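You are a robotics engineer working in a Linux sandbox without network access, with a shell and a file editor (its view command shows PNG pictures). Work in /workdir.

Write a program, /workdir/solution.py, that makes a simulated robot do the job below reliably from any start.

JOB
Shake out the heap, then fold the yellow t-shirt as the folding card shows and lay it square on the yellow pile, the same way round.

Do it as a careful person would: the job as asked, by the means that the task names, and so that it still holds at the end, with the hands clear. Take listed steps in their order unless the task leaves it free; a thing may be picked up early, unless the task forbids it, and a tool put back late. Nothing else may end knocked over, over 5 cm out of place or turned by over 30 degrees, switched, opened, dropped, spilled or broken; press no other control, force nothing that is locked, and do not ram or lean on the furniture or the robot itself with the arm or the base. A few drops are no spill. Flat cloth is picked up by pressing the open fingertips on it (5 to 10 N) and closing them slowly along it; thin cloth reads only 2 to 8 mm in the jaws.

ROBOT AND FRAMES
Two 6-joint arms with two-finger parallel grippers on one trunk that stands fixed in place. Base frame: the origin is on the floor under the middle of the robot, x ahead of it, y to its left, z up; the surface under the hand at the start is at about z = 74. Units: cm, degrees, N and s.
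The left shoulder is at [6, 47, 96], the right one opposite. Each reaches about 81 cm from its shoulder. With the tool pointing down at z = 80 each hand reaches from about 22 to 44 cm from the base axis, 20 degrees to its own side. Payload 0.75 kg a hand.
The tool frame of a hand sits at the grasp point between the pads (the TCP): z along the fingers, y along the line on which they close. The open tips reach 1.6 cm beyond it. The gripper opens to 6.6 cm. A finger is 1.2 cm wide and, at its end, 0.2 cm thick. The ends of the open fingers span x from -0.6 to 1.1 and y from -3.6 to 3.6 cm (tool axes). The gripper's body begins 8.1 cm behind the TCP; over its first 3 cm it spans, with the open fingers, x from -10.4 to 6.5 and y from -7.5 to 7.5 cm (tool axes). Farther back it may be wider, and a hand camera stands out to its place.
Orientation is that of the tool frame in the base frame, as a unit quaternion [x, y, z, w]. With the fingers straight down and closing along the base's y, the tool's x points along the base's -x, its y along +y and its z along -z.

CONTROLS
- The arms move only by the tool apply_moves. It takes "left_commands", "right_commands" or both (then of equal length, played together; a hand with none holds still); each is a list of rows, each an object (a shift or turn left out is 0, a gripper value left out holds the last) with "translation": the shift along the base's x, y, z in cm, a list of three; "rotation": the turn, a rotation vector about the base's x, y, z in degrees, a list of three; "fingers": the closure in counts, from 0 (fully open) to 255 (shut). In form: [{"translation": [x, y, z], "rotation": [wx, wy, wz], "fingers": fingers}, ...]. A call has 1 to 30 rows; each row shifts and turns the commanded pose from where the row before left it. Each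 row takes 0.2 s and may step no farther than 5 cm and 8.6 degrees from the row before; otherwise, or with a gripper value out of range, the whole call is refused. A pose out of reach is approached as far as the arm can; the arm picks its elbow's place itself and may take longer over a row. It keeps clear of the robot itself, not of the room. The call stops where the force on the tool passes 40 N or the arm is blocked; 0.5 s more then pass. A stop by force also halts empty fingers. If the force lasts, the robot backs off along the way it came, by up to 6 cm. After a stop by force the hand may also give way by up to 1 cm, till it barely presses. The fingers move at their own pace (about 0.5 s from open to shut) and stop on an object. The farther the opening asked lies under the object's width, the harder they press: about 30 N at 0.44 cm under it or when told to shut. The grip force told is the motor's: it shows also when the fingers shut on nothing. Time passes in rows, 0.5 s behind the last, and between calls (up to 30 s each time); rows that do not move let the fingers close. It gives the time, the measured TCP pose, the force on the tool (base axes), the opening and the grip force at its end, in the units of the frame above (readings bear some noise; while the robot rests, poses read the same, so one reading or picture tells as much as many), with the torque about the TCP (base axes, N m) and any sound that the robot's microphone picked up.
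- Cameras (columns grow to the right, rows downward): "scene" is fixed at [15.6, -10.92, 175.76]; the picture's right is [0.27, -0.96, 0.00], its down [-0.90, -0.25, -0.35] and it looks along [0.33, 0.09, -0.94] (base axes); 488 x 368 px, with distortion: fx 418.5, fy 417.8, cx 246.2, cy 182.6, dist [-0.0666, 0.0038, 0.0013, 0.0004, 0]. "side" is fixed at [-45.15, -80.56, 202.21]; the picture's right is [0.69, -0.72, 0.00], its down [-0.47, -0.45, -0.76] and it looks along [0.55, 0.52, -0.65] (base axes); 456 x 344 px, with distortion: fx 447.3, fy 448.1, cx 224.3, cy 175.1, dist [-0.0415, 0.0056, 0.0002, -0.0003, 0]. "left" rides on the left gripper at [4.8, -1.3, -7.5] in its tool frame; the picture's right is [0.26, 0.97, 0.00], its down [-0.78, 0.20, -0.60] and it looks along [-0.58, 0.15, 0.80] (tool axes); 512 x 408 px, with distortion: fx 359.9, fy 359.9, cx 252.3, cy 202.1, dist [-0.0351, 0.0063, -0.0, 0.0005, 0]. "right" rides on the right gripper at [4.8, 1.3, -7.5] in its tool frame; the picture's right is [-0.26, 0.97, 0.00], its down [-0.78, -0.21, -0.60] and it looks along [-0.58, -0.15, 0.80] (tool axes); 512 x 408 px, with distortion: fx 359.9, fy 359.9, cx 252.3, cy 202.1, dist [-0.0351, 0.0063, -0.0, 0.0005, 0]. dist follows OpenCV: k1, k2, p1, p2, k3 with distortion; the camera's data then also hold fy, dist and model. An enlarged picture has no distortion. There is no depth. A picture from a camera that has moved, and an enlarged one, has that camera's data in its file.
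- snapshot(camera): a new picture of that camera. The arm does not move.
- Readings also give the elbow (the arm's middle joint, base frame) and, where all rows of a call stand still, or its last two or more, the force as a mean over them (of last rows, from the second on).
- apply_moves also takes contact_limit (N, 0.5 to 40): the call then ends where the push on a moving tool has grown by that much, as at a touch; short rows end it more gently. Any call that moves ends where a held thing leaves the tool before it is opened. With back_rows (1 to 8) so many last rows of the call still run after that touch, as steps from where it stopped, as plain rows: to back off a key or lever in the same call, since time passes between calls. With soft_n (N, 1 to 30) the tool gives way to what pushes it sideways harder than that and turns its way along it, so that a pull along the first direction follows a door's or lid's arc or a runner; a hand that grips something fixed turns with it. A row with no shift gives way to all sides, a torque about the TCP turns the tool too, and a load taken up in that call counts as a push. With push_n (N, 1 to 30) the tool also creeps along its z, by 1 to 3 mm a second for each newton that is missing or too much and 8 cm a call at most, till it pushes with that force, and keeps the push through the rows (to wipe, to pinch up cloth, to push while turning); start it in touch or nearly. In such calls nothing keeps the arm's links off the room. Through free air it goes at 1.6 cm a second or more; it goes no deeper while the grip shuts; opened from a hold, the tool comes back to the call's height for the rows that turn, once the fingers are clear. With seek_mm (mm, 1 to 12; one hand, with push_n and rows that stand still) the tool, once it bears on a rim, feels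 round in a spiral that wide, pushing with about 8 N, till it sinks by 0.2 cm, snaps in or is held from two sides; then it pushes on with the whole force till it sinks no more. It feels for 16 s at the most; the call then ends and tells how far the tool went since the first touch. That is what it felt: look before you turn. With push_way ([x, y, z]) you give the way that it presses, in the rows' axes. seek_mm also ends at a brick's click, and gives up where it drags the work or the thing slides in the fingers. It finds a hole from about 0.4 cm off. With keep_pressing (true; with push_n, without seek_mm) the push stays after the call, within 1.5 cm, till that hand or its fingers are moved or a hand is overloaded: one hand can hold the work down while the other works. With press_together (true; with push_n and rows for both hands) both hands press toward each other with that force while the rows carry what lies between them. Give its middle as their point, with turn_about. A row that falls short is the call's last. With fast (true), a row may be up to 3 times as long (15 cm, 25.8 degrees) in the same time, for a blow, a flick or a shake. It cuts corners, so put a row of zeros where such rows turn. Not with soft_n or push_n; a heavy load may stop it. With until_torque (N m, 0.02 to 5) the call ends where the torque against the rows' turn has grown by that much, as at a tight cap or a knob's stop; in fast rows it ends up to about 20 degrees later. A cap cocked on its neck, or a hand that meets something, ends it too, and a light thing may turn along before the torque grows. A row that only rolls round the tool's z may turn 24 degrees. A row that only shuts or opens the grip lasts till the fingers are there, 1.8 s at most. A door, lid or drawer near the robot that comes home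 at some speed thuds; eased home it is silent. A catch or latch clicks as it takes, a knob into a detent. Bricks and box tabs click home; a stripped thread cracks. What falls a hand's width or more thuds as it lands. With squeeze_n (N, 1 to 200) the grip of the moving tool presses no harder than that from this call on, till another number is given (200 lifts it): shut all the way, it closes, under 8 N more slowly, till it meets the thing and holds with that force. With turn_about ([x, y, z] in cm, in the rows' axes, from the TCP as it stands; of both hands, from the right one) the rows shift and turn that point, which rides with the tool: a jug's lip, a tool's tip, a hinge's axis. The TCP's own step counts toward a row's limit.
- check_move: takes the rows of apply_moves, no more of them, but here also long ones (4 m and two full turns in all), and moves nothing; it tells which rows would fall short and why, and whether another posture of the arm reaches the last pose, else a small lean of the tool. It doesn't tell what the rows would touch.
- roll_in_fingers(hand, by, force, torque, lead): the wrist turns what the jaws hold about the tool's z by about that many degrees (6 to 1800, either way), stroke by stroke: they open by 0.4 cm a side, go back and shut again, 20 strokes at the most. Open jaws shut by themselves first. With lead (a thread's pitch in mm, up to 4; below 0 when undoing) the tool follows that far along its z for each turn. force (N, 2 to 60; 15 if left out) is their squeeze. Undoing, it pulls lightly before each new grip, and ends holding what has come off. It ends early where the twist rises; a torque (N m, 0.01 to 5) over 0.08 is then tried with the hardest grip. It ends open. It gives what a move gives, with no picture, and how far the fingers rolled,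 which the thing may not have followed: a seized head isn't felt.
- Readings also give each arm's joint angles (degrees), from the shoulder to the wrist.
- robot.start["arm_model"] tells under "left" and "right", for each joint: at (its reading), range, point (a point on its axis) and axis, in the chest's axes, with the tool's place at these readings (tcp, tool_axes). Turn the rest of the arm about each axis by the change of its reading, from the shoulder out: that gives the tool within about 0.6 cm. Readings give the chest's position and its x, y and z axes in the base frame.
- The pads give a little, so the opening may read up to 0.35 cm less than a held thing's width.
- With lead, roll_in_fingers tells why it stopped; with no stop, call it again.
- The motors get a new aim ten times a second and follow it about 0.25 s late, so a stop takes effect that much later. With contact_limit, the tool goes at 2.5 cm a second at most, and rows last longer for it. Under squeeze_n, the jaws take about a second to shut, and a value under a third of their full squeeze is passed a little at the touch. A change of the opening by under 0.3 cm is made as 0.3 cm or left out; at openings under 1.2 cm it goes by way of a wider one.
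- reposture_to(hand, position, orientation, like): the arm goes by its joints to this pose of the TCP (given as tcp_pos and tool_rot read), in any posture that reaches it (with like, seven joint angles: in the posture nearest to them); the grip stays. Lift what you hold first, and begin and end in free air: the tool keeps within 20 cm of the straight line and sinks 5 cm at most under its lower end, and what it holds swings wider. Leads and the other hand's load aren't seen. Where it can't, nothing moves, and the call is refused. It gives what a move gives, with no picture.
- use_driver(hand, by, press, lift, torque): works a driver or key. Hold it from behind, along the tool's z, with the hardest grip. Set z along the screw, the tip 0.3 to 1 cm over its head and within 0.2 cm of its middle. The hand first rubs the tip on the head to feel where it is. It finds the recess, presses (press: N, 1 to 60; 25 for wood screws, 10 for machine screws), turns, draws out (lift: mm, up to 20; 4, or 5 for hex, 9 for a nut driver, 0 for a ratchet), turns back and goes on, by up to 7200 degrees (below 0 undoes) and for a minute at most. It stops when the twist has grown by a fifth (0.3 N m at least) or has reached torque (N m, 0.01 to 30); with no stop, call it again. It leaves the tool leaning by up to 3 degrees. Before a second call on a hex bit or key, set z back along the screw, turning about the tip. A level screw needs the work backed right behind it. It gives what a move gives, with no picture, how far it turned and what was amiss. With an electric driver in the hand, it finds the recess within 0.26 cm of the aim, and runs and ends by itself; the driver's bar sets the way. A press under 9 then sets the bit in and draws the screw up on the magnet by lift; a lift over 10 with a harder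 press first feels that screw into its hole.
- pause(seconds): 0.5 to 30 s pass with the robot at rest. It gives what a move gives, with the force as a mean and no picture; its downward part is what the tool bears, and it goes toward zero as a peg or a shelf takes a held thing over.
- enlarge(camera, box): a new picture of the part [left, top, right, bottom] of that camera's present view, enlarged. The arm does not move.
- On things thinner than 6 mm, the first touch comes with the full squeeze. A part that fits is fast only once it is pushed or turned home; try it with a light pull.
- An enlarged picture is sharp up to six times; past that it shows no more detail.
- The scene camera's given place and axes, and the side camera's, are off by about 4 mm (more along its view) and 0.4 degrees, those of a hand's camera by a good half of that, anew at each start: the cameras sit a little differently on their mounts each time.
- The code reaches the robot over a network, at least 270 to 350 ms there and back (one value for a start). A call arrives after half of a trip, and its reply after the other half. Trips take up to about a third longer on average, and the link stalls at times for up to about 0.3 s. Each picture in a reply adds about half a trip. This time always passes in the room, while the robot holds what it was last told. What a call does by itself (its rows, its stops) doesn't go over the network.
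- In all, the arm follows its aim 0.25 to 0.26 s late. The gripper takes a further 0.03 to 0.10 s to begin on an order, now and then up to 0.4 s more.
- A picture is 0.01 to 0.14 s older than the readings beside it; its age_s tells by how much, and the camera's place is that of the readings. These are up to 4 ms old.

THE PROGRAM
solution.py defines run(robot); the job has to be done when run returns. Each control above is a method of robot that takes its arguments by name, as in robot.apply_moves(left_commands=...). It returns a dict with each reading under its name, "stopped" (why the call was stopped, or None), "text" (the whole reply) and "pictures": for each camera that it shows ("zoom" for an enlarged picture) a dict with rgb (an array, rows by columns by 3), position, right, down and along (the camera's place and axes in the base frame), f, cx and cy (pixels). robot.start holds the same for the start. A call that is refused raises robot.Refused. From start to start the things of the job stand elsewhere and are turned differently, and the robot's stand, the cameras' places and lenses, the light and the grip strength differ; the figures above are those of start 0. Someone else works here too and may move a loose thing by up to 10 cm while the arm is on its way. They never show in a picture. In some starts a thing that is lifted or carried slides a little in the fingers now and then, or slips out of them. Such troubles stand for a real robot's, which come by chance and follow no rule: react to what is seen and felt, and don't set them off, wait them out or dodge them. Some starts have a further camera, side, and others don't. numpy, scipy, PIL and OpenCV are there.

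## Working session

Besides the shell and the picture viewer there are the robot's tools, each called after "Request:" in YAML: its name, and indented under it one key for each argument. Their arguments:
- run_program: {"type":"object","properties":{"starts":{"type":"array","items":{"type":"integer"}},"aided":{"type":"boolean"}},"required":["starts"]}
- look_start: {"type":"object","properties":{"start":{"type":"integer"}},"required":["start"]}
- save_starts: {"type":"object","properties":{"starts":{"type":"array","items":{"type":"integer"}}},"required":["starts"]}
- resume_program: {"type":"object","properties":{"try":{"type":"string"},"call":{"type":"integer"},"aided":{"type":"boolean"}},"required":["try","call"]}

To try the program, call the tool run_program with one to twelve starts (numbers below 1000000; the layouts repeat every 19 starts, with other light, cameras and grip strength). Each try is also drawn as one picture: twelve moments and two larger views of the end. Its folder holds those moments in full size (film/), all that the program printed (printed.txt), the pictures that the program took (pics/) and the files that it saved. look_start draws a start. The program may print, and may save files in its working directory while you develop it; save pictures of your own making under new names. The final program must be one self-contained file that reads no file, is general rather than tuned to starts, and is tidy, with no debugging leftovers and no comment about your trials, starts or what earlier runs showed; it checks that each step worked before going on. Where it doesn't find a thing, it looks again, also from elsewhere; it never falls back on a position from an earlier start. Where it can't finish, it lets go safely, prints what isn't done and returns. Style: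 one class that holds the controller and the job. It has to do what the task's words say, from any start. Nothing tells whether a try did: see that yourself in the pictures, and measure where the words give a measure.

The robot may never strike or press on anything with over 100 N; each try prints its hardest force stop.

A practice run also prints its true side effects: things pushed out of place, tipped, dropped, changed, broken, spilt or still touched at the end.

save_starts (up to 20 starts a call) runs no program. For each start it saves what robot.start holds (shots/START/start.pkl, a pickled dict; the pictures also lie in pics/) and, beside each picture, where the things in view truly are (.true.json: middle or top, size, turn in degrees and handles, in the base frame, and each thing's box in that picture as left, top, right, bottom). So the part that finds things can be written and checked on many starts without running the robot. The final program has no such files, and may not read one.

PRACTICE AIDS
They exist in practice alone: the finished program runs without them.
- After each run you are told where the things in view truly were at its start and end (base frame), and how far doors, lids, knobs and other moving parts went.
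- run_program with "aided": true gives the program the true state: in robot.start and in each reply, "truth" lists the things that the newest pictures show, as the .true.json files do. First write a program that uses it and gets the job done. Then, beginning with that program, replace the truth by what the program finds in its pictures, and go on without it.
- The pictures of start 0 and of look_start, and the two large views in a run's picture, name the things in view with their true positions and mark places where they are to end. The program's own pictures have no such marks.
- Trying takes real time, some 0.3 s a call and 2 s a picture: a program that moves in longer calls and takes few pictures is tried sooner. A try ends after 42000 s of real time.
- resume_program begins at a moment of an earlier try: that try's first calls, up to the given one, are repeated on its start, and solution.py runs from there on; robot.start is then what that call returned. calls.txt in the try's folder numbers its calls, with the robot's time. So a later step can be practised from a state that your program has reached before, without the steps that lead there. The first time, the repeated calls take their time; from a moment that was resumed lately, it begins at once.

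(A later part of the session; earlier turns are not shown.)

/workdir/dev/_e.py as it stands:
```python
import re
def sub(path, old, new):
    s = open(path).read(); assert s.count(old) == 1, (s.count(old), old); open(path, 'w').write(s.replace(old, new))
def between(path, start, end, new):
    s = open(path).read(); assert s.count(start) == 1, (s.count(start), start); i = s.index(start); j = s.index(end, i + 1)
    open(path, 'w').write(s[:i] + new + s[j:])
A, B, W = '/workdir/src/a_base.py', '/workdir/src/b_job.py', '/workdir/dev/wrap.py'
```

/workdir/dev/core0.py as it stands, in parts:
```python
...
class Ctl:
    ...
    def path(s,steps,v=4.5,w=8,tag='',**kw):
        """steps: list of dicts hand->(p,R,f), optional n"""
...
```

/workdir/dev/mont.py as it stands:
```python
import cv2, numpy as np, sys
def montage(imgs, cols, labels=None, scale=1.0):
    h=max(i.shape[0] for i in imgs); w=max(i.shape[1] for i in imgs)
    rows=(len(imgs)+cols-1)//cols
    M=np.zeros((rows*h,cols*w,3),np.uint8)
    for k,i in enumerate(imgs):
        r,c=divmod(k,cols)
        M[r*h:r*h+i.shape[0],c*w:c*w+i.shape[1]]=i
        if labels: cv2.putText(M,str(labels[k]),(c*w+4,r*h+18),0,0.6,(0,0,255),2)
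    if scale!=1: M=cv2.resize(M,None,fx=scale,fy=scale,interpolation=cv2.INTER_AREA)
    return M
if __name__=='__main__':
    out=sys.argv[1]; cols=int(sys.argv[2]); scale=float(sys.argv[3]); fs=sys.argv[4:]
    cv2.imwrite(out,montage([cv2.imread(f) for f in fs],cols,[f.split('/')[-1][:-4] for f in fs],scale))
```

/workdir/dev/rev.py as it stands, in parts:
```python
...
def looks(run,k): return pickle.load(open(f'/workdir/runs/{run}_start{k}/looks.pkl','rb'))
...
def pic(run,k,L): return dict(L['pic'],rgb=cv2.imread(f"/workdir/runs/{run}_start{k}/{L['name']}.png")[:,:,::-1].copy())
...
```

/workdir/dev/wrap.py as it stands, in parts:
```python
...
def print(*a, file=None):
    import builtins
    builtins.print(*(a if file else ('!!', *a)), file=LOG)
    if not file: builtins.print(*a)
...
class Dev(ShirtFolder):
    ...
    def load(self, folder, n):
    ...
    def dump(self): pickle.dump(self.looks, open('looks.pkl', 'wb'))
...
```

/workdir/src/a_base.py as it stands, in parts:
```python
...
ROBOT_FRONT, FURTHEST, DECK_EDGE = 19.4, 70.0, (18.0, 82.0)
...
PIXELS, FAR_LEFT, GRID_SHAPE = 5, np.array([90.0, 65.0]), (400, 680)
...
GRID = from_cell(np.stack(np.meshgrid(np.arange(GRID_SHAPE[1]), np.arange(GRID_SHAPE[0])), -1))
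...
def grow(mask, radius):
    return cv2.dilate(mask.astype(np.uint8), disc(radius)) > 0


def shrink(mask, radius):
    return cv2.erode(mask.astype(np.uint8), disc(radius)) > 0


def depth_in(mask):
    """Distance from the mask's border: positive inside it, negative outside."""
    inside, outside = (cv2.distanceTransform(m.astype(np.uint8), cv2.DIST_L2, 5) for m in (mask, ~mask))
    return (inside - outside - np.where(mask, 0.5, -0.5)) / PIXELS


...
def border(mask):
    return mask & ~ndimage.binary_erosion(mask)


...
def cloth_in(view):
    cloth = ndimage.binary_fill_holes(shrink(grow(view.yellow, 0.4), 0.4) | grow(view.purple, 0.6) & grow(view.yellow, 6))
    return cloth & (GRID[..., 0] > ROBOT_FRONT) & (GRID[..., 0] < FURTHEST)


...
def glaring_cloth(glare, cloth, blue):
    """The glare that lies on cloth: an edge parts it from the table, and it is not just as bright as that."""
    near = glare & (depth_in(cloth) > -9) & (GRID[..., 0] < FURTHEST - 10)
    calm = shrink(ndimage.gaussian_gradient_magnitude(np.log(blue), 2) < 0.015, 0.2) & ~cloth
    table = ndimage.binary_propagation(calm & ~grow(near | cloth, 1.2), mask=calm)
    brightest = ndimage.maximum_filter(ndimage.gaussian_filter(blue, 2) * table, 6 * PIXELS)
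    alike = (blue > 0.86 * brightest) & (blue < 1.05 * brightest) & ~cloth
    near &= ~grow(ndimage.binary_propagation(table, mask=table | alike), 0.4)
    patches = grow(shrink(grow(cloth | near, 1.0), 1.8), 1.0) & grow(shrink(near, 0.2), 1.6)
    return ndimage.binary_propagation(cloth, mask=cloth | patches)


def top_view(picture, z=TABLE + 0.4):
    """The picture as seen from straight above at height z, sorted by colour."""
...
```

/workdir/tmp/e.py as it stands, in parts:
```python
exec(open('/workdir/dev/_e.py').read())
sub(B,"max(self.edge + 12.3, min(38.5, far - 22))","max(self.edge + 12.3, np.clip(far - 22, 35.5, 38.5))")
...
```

```bash
cd /workdir; cat > tmp/sun3.py <<'E'
import sys; sys.path.insert(0,'/workdir/dev')
import rev
from rev import *
res=[]
orig=rev.glaring_cloth
def spy(glare,cloth,blue):
    r=orig(glare,cloth,blue); spy.last=(glare,cloth,blue,r); return r
rev.glaring_cloth=spy
for d in sorted(glob.glob('/workdir/runs/0[34]*_start*'))[::-1]:
    run,k=d.split('/')[-1].split('_start'); k=int(k)
    if run<'039' or not os.path.exists(d+'/looks.pkl'): continue
    if k not in (87,73,66,83,71,62,58,56,50,49,47,19,35,22,1,59,24,31): continue
    for L in looks(run,k):
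        p=pic(run,k,L); v=top_view(p); glare,cloth,blue,r=spy.last
        add=r&~grow(cloth,.5)&(GRID[...,0]>19)
        res.append((int(add.sum()/25),run,k,L['name']))
pickle.dump(res,open('/workdir/tmp/sun3.pkl','wb'))
import collections
by=collections.defaultdict(list)
for a,run,k,n in res: by[run,k].append(a)
for key,v in by.items(): print(key,v)
E
time python tmp/sun3.py
```

```text
('046', 87) [0, 0, 0, 69, 55, 15, 43, 44, 25, 73, 10, 74, 0, 37, 0, 24, 21, 0, 106, 50, 3, 31, 33, 94, 60, 49, 0, 53]
('046', 73) [7, 5, 4, 4, 4, 4, 3, 4, 4, 4, 4, 4, 4, 5, 4, 3, 4, 4, 4, 4, 4, 4, 1, 4, 2, 4, 3, 1, 1, 1, 1, 1, 1, 0, 0]
('046', 66) [107, 97, 32, 4, 13, 7, 24, 23, 39, 61, 27, 54, 3, 18, 16, 72, 72, 65, 27, 27, 22, 42, 43, 42, 41, 48, 46, 57, 57, 41, 15]
('046', 59) [49, 42, 42, 0, 0, 17, 22, 12, 31, 6, 55, 50, 31, 0, 0, 17, 25, 8, 28, 6, 32, 3, 36, 1, 53, 65, 64, 25, 26, 26, 25, 26, 26, 22]
('043', 83) [110, 125, 265, 288, 41, 59, 55, 160, 139, 192, 192, 307, 31, 26, 112, 414, 60, 56, 160, 88]
('043', 71) [9, 8, 0, 0, 9, 7, 9, 9, 0, 9, 0, 8, 9, 7, 0, 6, 5, 8, 0, 9, 3, 9, 9, 5, 0, 8, 7, 9]
('043', 66) [107, 96, 88, 109, 5, 14, 10, 30, 29, 35, 36, 83, 5, 14, 28, 11, 17, 55, 56]
('043', 62) [65, 66, 86, 12, 8, 19, 23, 15, 14, 11, 11, 3, 8, 4, 29, 28, 27, 17, 18, 10, 12, 14, 13, 27, 27, 200, 39, 39, 16]
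('043', 59) [49, 43, 169, 171, 166, 35, 138, 141, 140, 53, 162, 157, 181, 65, 188, 170, 196, 99, 153, 142, 126, 44, 147, 162, 2, 17, 40, 131, 135, 129, 61, 198]
('043', 58) [125, 134, 227, 5, 21, 26, 54, 51, 35, 78, 9, 18, 9, 39, 25, 130, 141, 99, 103, 104, 103, 89, 91, 90, 158, 161, 3, 14]
('042', 56) [139, 144, 261, 30, 39, 151, 152, 207, 35, 42, 193, 111, 141, 120, 173, 42, 82, 32, 96, 95, 109, 109, 88, 85]
('042', 50) [35, 35, 39, 83, 5, 16, 74, 6, 26, 3, 28, 8, 29, 4, 49, 43, 38, 36, 38, 53, 54, 53, 71, 16, 16, 15, 85, 32]
('042', 49) [41, 18, 3, 0, 1, 0, 0, 0, 1, 0, 0, 0, 0, 0, 12, 7, 3, 0, 0, 0, 2, 0, 0, 0, 0]
('042', 47) [0, 0, 0, 0, 0, 0, 0, 0, 0, 0, 0, 0, 0, 0, 0, 0, 0, 134, 0, 0, 0, 0, 0, 0, 0, 0, 0]
('041', 31) [70, 70, 12, 61, 0, 125, 31, 5, 62, 64, 2, 12, 2, 41, 7, 16, 0, 21, 0, 21, 139, 9, 80, 26, 3, 132, 71, 8, 120, 50]
('041', 24) [38, 38, 1, 0, 0, 0, 1, 1, 10, 1, 2, 0, 0, 1, 2, 0, 0, 1, 1, 0, 1, 1, 7, 10, 0, 8, 0, 3, 0, 61, 0, 0]
('041', 19) [0, 0, 0, 38, 34, 0, 28, 0, 44, 11, 35, 0, 33, 25, 0, 1, 0, 37, 5, 1, 39, 39]
('040', 35) [1, 0, 2, 1, 6, 0, 7, 0, 1, 1, 4, 0, 1, 1, 3, 0, 1, 1, 0, 1]
('040', 31) [70, 66, 23, 69, 0, 0, 1, 0, 16, 15, 122, 0, 27, 151, 0, 121, 0, 0, 31, 1, 5, 0]
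('040', 24) [38, 38, 9, 0, 0, 0, 0, 0, 0, 0, 0, 0, 0, 9, 6, 0, 11, 0, 41, 37]
('040', 22) [0, 0, 0, 0, 0, 0, 0, 0, 0, 0, 0, 0, 0, 0, 0, 0, 0, 0, 0, 0, 0, 0, 0, 0]
('039', 1) [0, 0, 0, 0, 0, 0, 0, 0, 0, 0, 0, 0, 0, 0, 0, 0, 0, 0, 0, 0, 0, 0]
real	0m53.211s
user	0m50.291s
sys	0m3.523s
```

```bash
cd /workdir; cat > tmp/sun4.py <<'E'
import sys; sys.path.insert(0,'/workdir/dev')
import rev
from rev import *
orig=rev.glaring_cloth
def spy(glare,cloth,*a):
    r=orig(glare,cloth,*a); spy.last=(glare,cloth,r); return r
rev.glaring_cloth=spy
SETS={'a':[('046',87,12),('046',87,19),('046',66,10),('046',66,17),('046',59,11),('046',59,26),('043',83,10),('043',83,12),('043',83,16),('043',59,15),('043',58,17),('043',58,20),('042',56,8),('042',56,15),('042',50,7),('042',50,20),('041',31,21),('041',19,9),('042',47,18),('043',62,26)],
'b':[('046',87,26),('046',87,4),('046',66,1),('046',66,28),('046',59,12),('043',59,11),('043',83,3),('043',83,19),('043',83,8),('043',59,21),('043',58,10),('043',58,25),('042',56,3),('042',56,21),('042',50,23),('042',50,27),('040',31,14),('041',19,21),('041',24,30),('043',62,3)]}
ims=[];lab=[]
for run,k,n in SETS[sys.argv[1]]:
    L=looks(run,k)[n-1]; v=top_view(pic(run,k,L)); glare,cloth,r=spy.last
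    o=v.rgb[:,:,::-1].copy(); o[border(cloth)]=(0,0,255); o[border(cloth_in(v))]=(255,0,0); ims.append(o[100:360,130:590]); lab.append(f'{run} {k} {n}')
cv2.imwrite('/workdir/tmp/a.png',montage(ims,4,lab,1))
E
python tmp/sun4.py a
```

```text
(no output)
```

View /workdir/tmp/a.png

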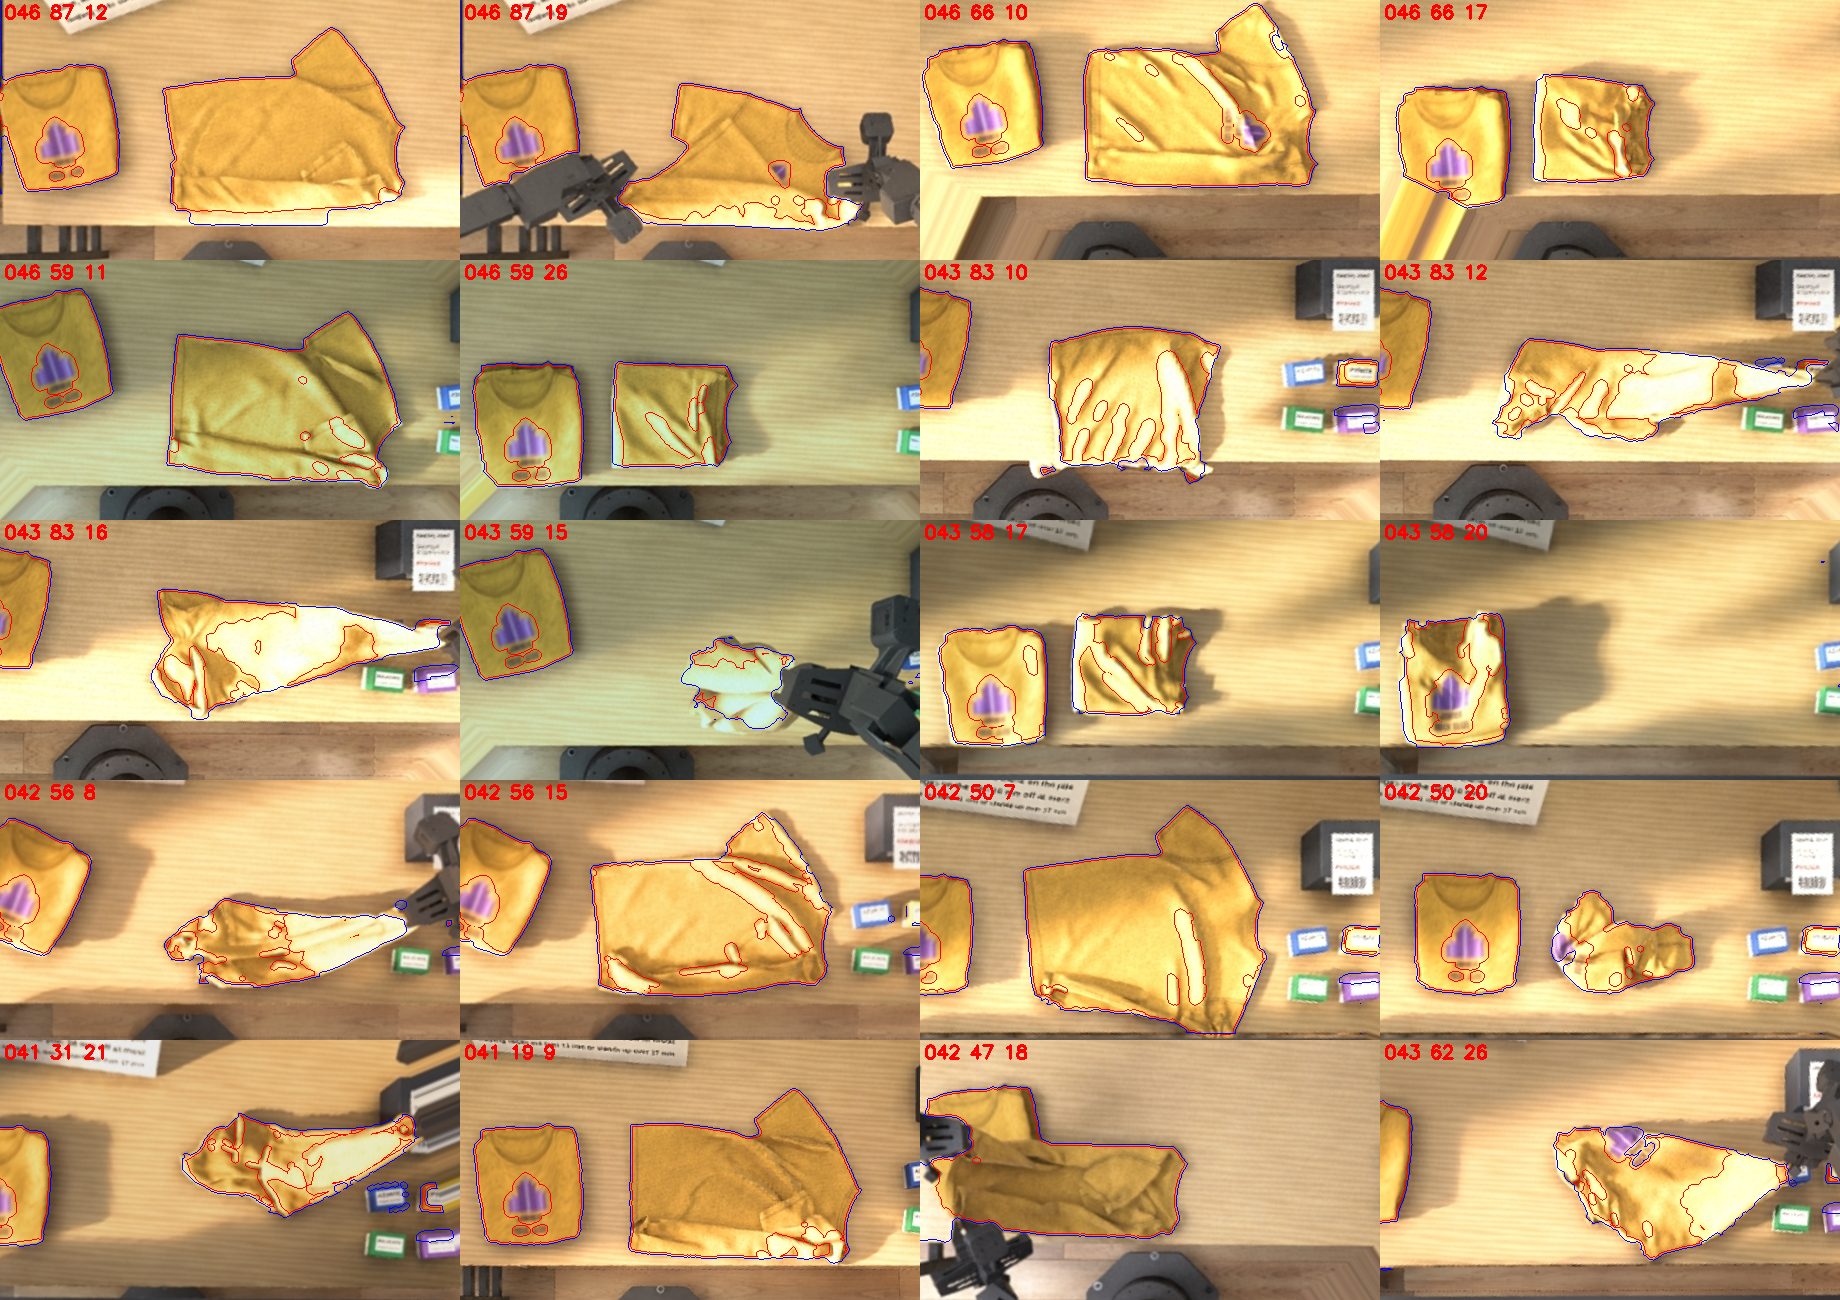

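```bash
cd /workdir; cp src/a_base.py dev/a_base_v4a.py; cp src/b_job.py dev/b_job_v4a.py; cp dev/wrap.py dev/wrap_v4a.py; python - <<'E'
exec(open('/workdir/dev/_e.py').read())
sub(A,"""    brightest = ndimage.maximum_filter(ndimage.gaussian_filter(blue, 2) * table, 6 * PIXELS)
    alike = (blue > 0.86 * brightest) & (blue < 1.05 * brightest) & ~cloth
""","""    level = ndimage.gaussian_filter(blue, 2) * table
    brightest = np.array([ndimage.maximum_filter(level, np.multiply(size, PIXELS)) for size in ((6, 6), (3, 60))])
    alike = ((blue > 0.86 * brightest) & (blue < 1.05 * brightest)).any(0) & ~cloth
""")
E
cat > tmp/sun5.py <<'E'
import sys,time; sys.path.insert(0,'/workdir/dev')
from rev import *
old={}; exec(open('/workdir/dev/a_base_v4a.py').read(),old)
res=[]
for a0,run,k,n in pickle.load(open('/workdir/tmp/sun3.pkl','rb')):
    if a0<8: continue
    L=[L for L in looks(run,k) if L['name']==n][0]
    p=pic(run,k,L); a=old['cloth_in'](old['top_view'](p)); v=top_view(p); b=cloth_in(v)
    a,b=(grow(shrink(m,1.5),2.5)&m for m in(a,b))
    res.append((int((a^b).sum()/25),run,k,n,v.rgb,a,b))
res.sort(key=lambda r:-r[0]); print([(r[0],r[2],r[3][:3]) for r in res if r[0]>3]); ims=[];lab=[];cnt={}
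for d,run,k,n,rgb,a,b in res:
    if cnt.get(k,0)>=(8 if k==87 else 3): continue
    cnt[k]=cnt.get(k,0)+1
    o=rgb[:,:,::-1].copy(); o[border(a)]=(0,0,255); o[border(b)]=(255,0,0); ims.append(o[100:360,130:590]); lab.append(f'{run} {k} {n[:3]} {d}')
    if len(ims)==20: break
cv2.imwrite('tmp/a.png',montage(ims,4,lab,1))
E
python tmp/sun5.py
```

```text
[(132, 59, 'v21'), (70, 87, 'v24'), (65, 83, 'v02'), (62, 59, 'v13'), (61, 83, 'v01'), (60, 87, 'v10'), (59, 59, 'v24'), (55, 87, 'v12'), (52, 56, 'v24'), (48, 56, 'v06'), (46, 83, 'v08'), (42, 56, 'v07'), (41, 83, 'v04'), (40, 87, 'v28'), (36, 87, 'v26'), (36, 59, 'v04'), (36, 59, 'v05'), (34, 56, 'v21'), (34, 56, 'v22'), (34, 56, 'v23'), (33, 59, 'v20'), (31, 59, 'v08'), (29, 59, 'v03'), (29, 58, 'v15'), (28, 87, 'v23'), (28, 83, 'v15'), (28, 62, 'v28'), (28, 59, 'v07'), (27, 59, 'v17'), (26, 19, 'v11'), (25, 62, 'v23'), (24, 56, 'v19'), (23, 62, 'v05'), (23, 59, 'v09'), (23, 56, 'v01'), (22, 58, 'v25'), (22, 50, 'v27'), (22, 19, 'v13'), (21, 83, 'v16'), (21, 62, 'v16'), (21, 59, 'v11'), (20, 66, 'v02'), (20, 62, 'v13'), (20, 58, 'v20'), (20, 56, 'v02'), (20, 19, 'v10'), (19, 87, 'v09'), (19, 59, 'v18'), (19, 66, 'v02'), (19, 58, 'v18'), (18, 59, 'v26'), (18, 59, 'v12'), (18, 59, 'v30'), (18, 58, 'v19'), (18, 58, 'v21'), (17, 83, 'v03'), (16, 59, 'v27'), (15, 66, 'v17'), (15, 83, 'v20'), (15, 58, 'v16'), (15, 56, 'v03'), (15, 56, 'v11'), (15, 56, 'v13'), (15, 56, 'v15'), (15, 56, 'v17'), (14, 59, 'v08'), (14, 62, 'v26'), (14, 59, 'v19'), (14, 58, 'v26'), (13, 87, 'v19'), (13, 66, 'v28'), (13, 83, 'v14'), (13, 19, 'v04'), (12, 66, 'v29'), (12, 59, 'v15'), (12, 58, 'v17'), (12, 56, 'v14'), (12, 56, 'v18'), (12, 19, 'v14'), (11, 66, 'v18'), (11, 66, 'v27'), (11, 59, 'v13'), (11, 83, 'v06'), (11, 59, 'v23'), (11, 59, 'v27'),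 (10, 83, 'v05'), (10, 83, 'v19'), (10, 59, 'v06'), (10, 59, 'v16'), (10, 58, 'v23'), (10, 56, 'v16'), (9, 59, 'v22'), (9, 59, 'v32'), (9, 56, 'v09'), (9, 31, 'v01'), (9, 31, 'v02'), (9, 31, 'v01'), (8, 66, 'v30'), (8, 62, 'v01'), (8, 62, 'v02'), (8, 62, 'v24'), (8, 56, 'v10'), (8, 56, 'v20'), (7, 62, 'v25'), (7, 59, 'v29'), (7, 56, 'v04'), (7, 56, 'v05'), (7, 56, 'v12'), (7, 50, 'v01'), (6, 87, 'v14'), (6, 83, 'v11'), (6, 59, 'v18'), (6, 56, 'v08'), (5, 66, 'v01'), (5, 59, 'v06'), (5, 83, 'v10'), (5, 83, 'v13'), (5, 83, 'v18'), (5, 66, 'v01'), (5, 62, 'v15'), (5, 49, 'v15'), (4, 66, 'v16'), (4, 83, 'v17'), (4, 62, 'v21'), (4, 62, 'v22'), (4, 62, 'v27'), (4, 50, 'v15'), (4, 31, 'v26'), (4, 24, 'v09')]
```

View /workdir/tmp/a.png

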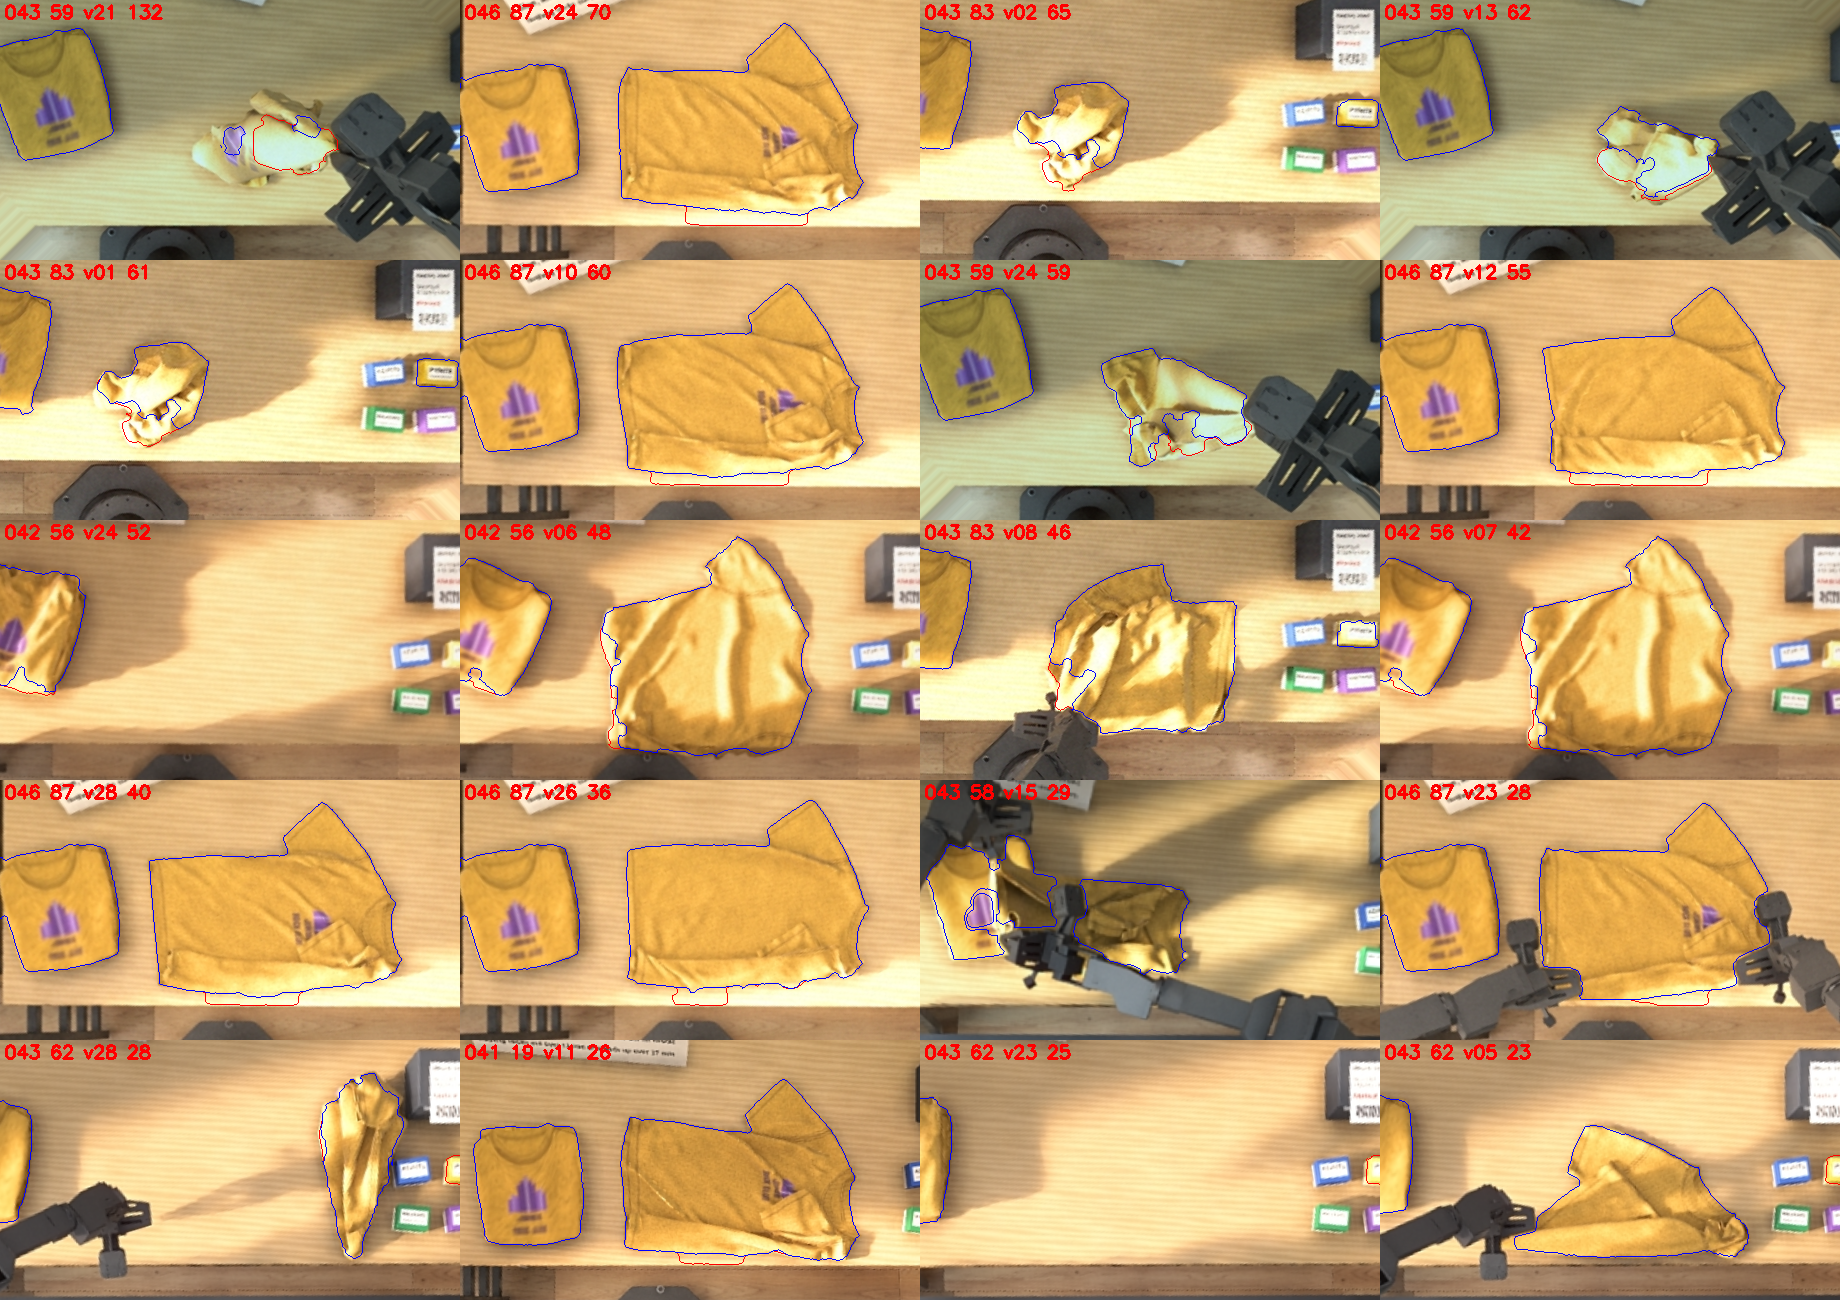

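```bash
cd /workdir; python - <<'E'
exec(open('/workdir/dev/_e.py').read())
sub(A,"""    level = ndimage.gaussian_filter(blue, 2) * table
    brightest = np.array([ndimage.maximum_filter(level, np.multiply(size, PIXELS)) for size in ((6, 6), (3, 60))])
    alike = ((blue > 0.86 * brightest) & (blue < 1.05 * brightest)).any(0) & ~cloth
    near &= ~grow(ndimage.binary_propagation(table, mask=table | alike), 0.4)
""","""    brightest = ndimage.maximum_filter(ndimage.gaussian_filter(blue, 2) * table, 6 * PIXELS)
    alike = (blue > 0.86 * brightest) & (blue < 1.05 * brightest) & ~cloth
    steady = (abs(ndimage.gaussian_filter(np.log(blue), (1, 3), order=(0, 1))) < 0.006) & ~cloth
    strips = ndimage.binary_opening(steady, np.ones((2, 14 * PIXELS)))
    near &= ~grow(ndimage.binary_propagation(table, mask=table | alike | strips), 0.4)
""")
E
python tmp/sun5.py
```

```text
[(67, 87, 'v24'), (37, 87, 'v26'), (31, 87, 'v10'), (27, 87, 'v12'), (26, 87, 'v28'), (25, 19, 'v11'), (11, 87, 'v14'), (11, 87, 'v16'), (11, 87, 'v17'), (5, 19, 'v13')]
```

View /workdir/tmp/a.png

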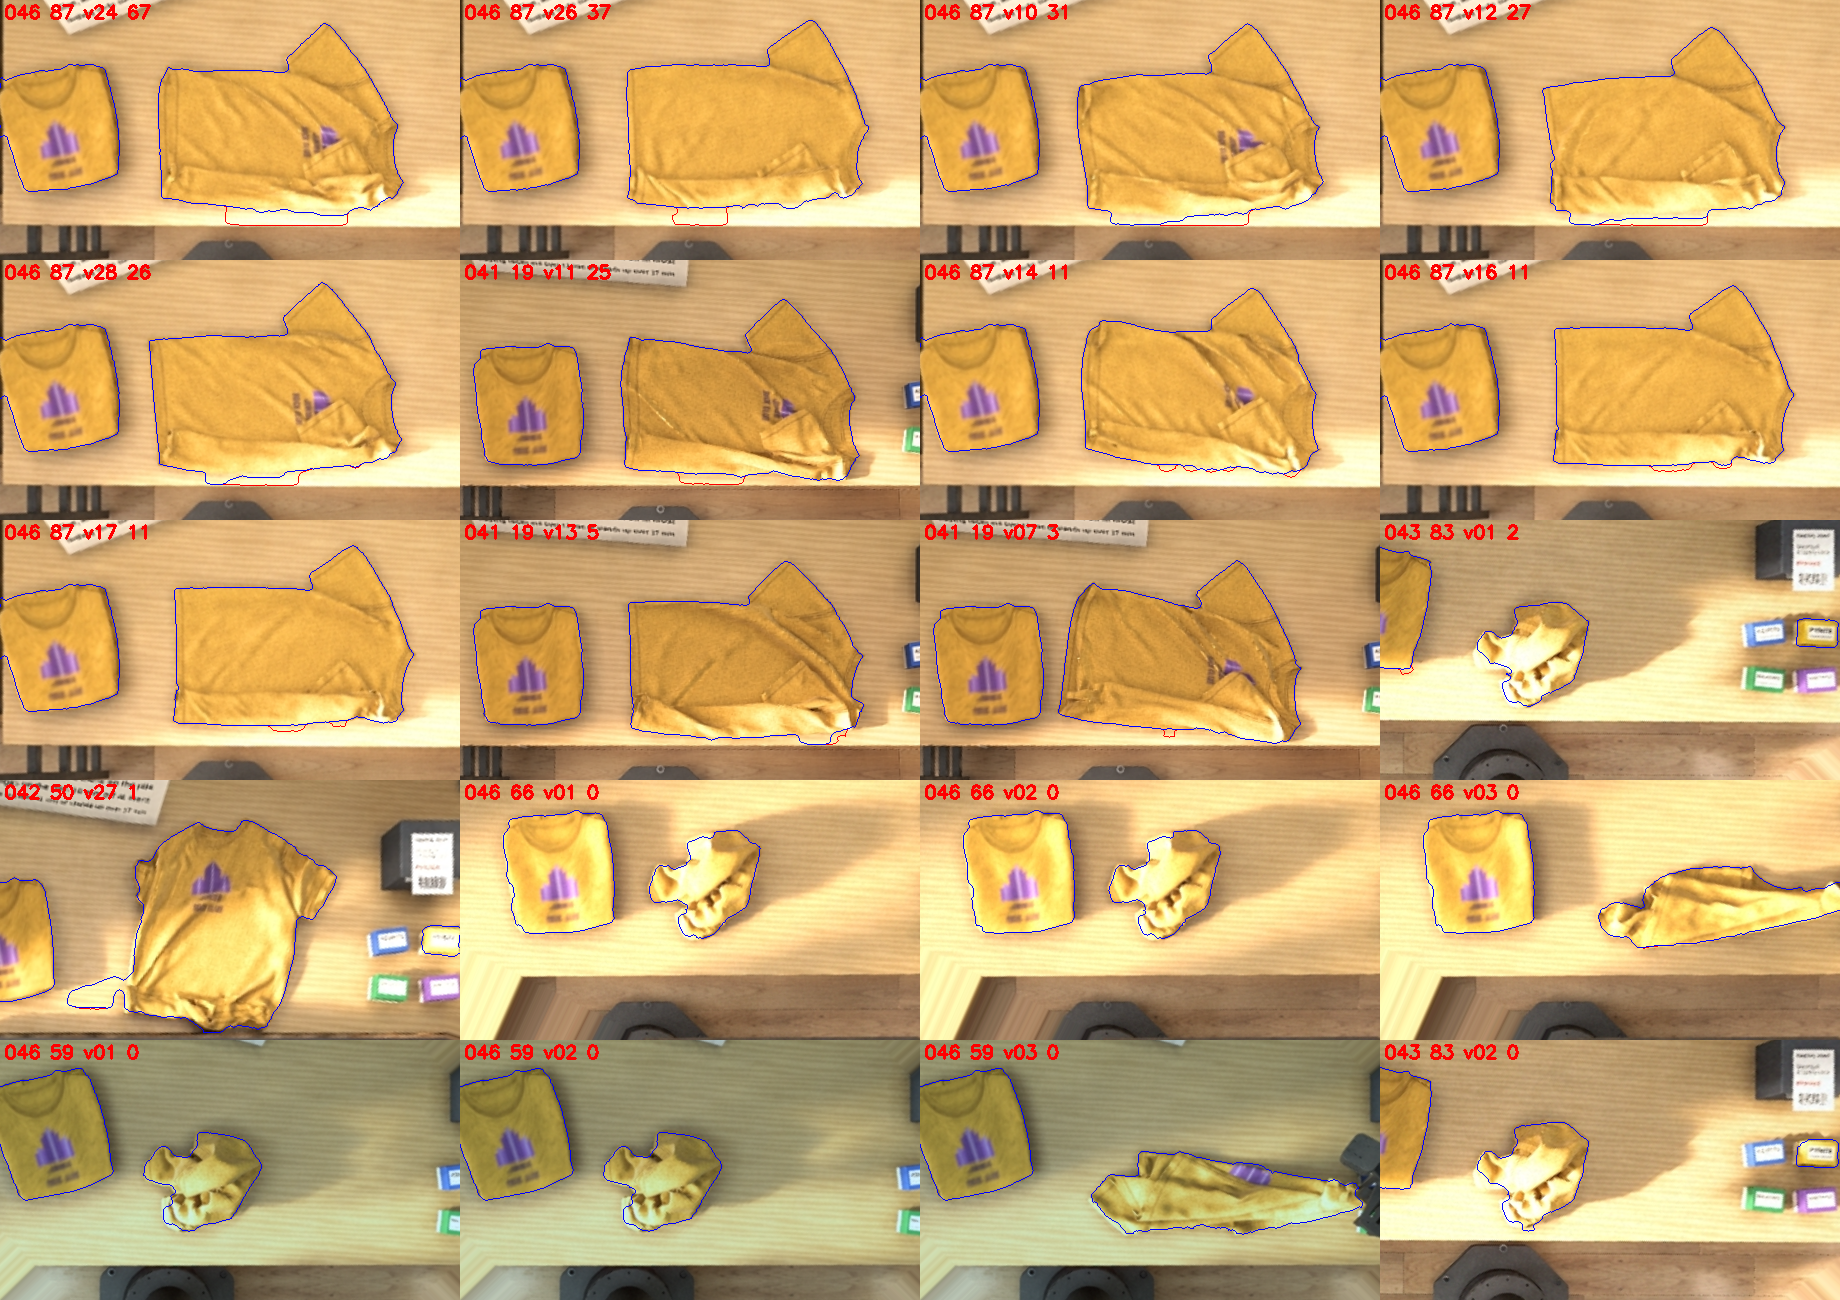

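```bash
cd /workdir; cat > tmp/sun6.py <<'E'
import sys; sys.path.insert(0,'/workdir/dev')
import rev
from rev import *
orig=rev.glaring_cloth
def spy(glare,cloth,*a):
    r=orig(glare,cloth,*a); spy.last=(glare,cloth,*a,r); return r
rev.glaring_cloth=spy
ims=[];lab=[]
for run,k,n in [('046',87,12),('046',87,28),('042',50,27)]:
    L=looks(run,k)[n-1]; v=top_view(pic(run,k,L)); glare,cloth,blue,r=spy.last
    near = glare & (depth_in(cloth) > -9) & (GRID[..., 0] < FURTHEST - 10)
    calm = shrink(ndimage.gaussian_gradient_magnitude(np.log(blue), 2) < 0.015, 0.2) & ~cloth
    table = ndimage.binary_propagation(calm & ~grow(near | cloth, 1.2), mask=calm)
    g=abs(ndimage.gaussian_filter(np.log(blue), (1, 3), order=(0, 1)))
    steady = (g < 0.006) & ~cloth
    strips = ndimage.binary_opening(steady, np.ones((2, 14 * PIXELS)))
    S=np.s_[250:350,170:500]; up=lambda a: cv2.resize(np.ascontiguousarray(a[S]),None,fx=1.8,fy=1.8,interpolation=cv2.INTER_NEAREST)
    ims+=[up((np.dstack([table,near,cloth])*255).astype(np.uint8)),up((np.dstack([strips,steady,r])*255).astype(np.uint8)),up(cv2.applyColorMap(np.clip(g/0.02*255,0,255).astype(np.uint8),cv2.COLORMAP_TURBO))]; lab+=['table near cloth','strips steady r','g']
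cv2.imwrite('/workdir/tmp/a.png',montage(ims,3,lab,1))
E
python tmp/sun6.py
```

```text
(no output)
```

View /workdir/tmp/a.png

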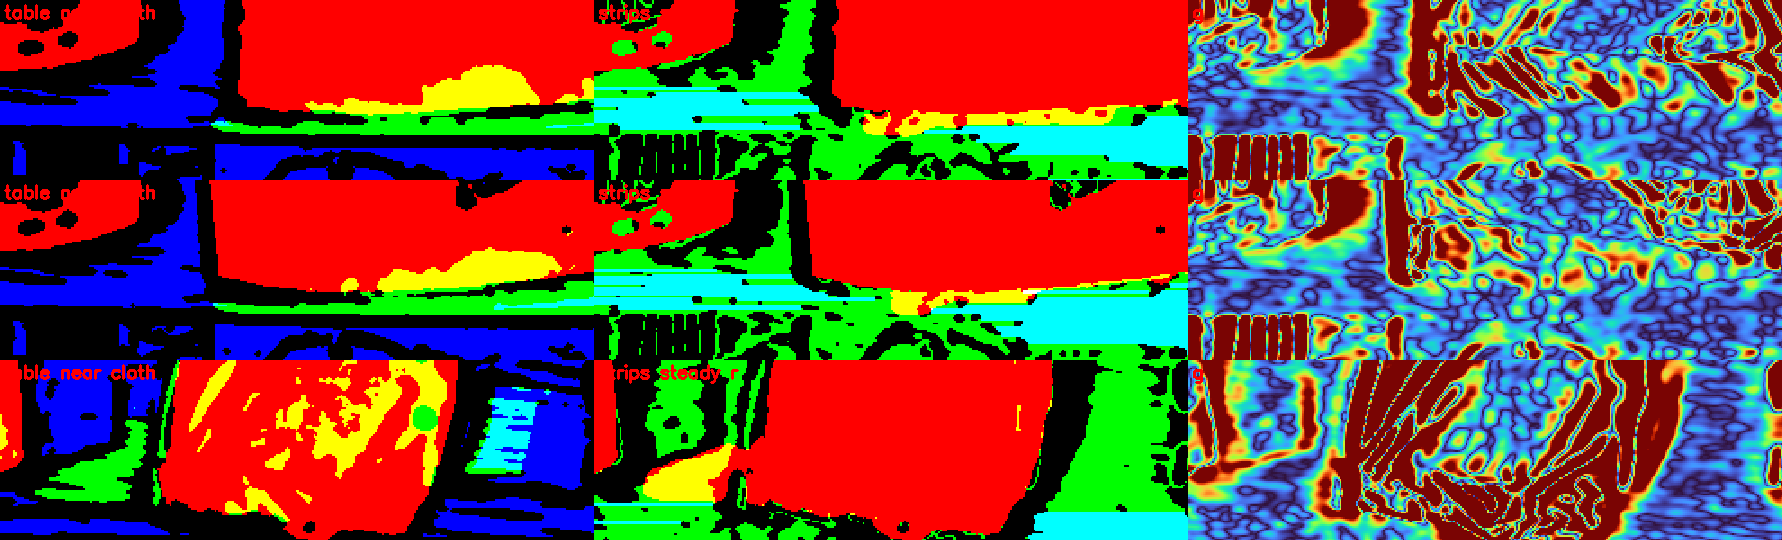

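```bash
cd /workdir; sed -i 's/order=(0, 1))) < 0.006/order=(0, 1))) < 0.011/' src/a_base.py; python tmp/sun5.py
```

```text
[(81, 87, 'v24'), (68, 87, 'v12'), (67, 87, 'v04'), (61, 87, 'v10'), (56, 83, 'v15'), (50, 87, 'v25'), (48, 87, 'v28'), (43, 87, 'v26'), (29, 87, 'v23'), (26, 19, 'v11'), (25, 87, 'v14'), (20, 19, 'v10'), (20, 19, 'v13'), (17, 87, 'v09'), (17, 83, 'v13'), (17, 83, 'v14'), (15, 87, 'v16'), (13, 87, 'v17'), (10, 87, 'v11'), (10, 19, 'v04'), (10, 19, 'v14'), (5, 56, 'v21'), (5, 56, 'v22'), (4, 87, 'v19'), (4, 83, 'v06'), (4, 83, 'v12'), (4, 50, 'v27')]
```

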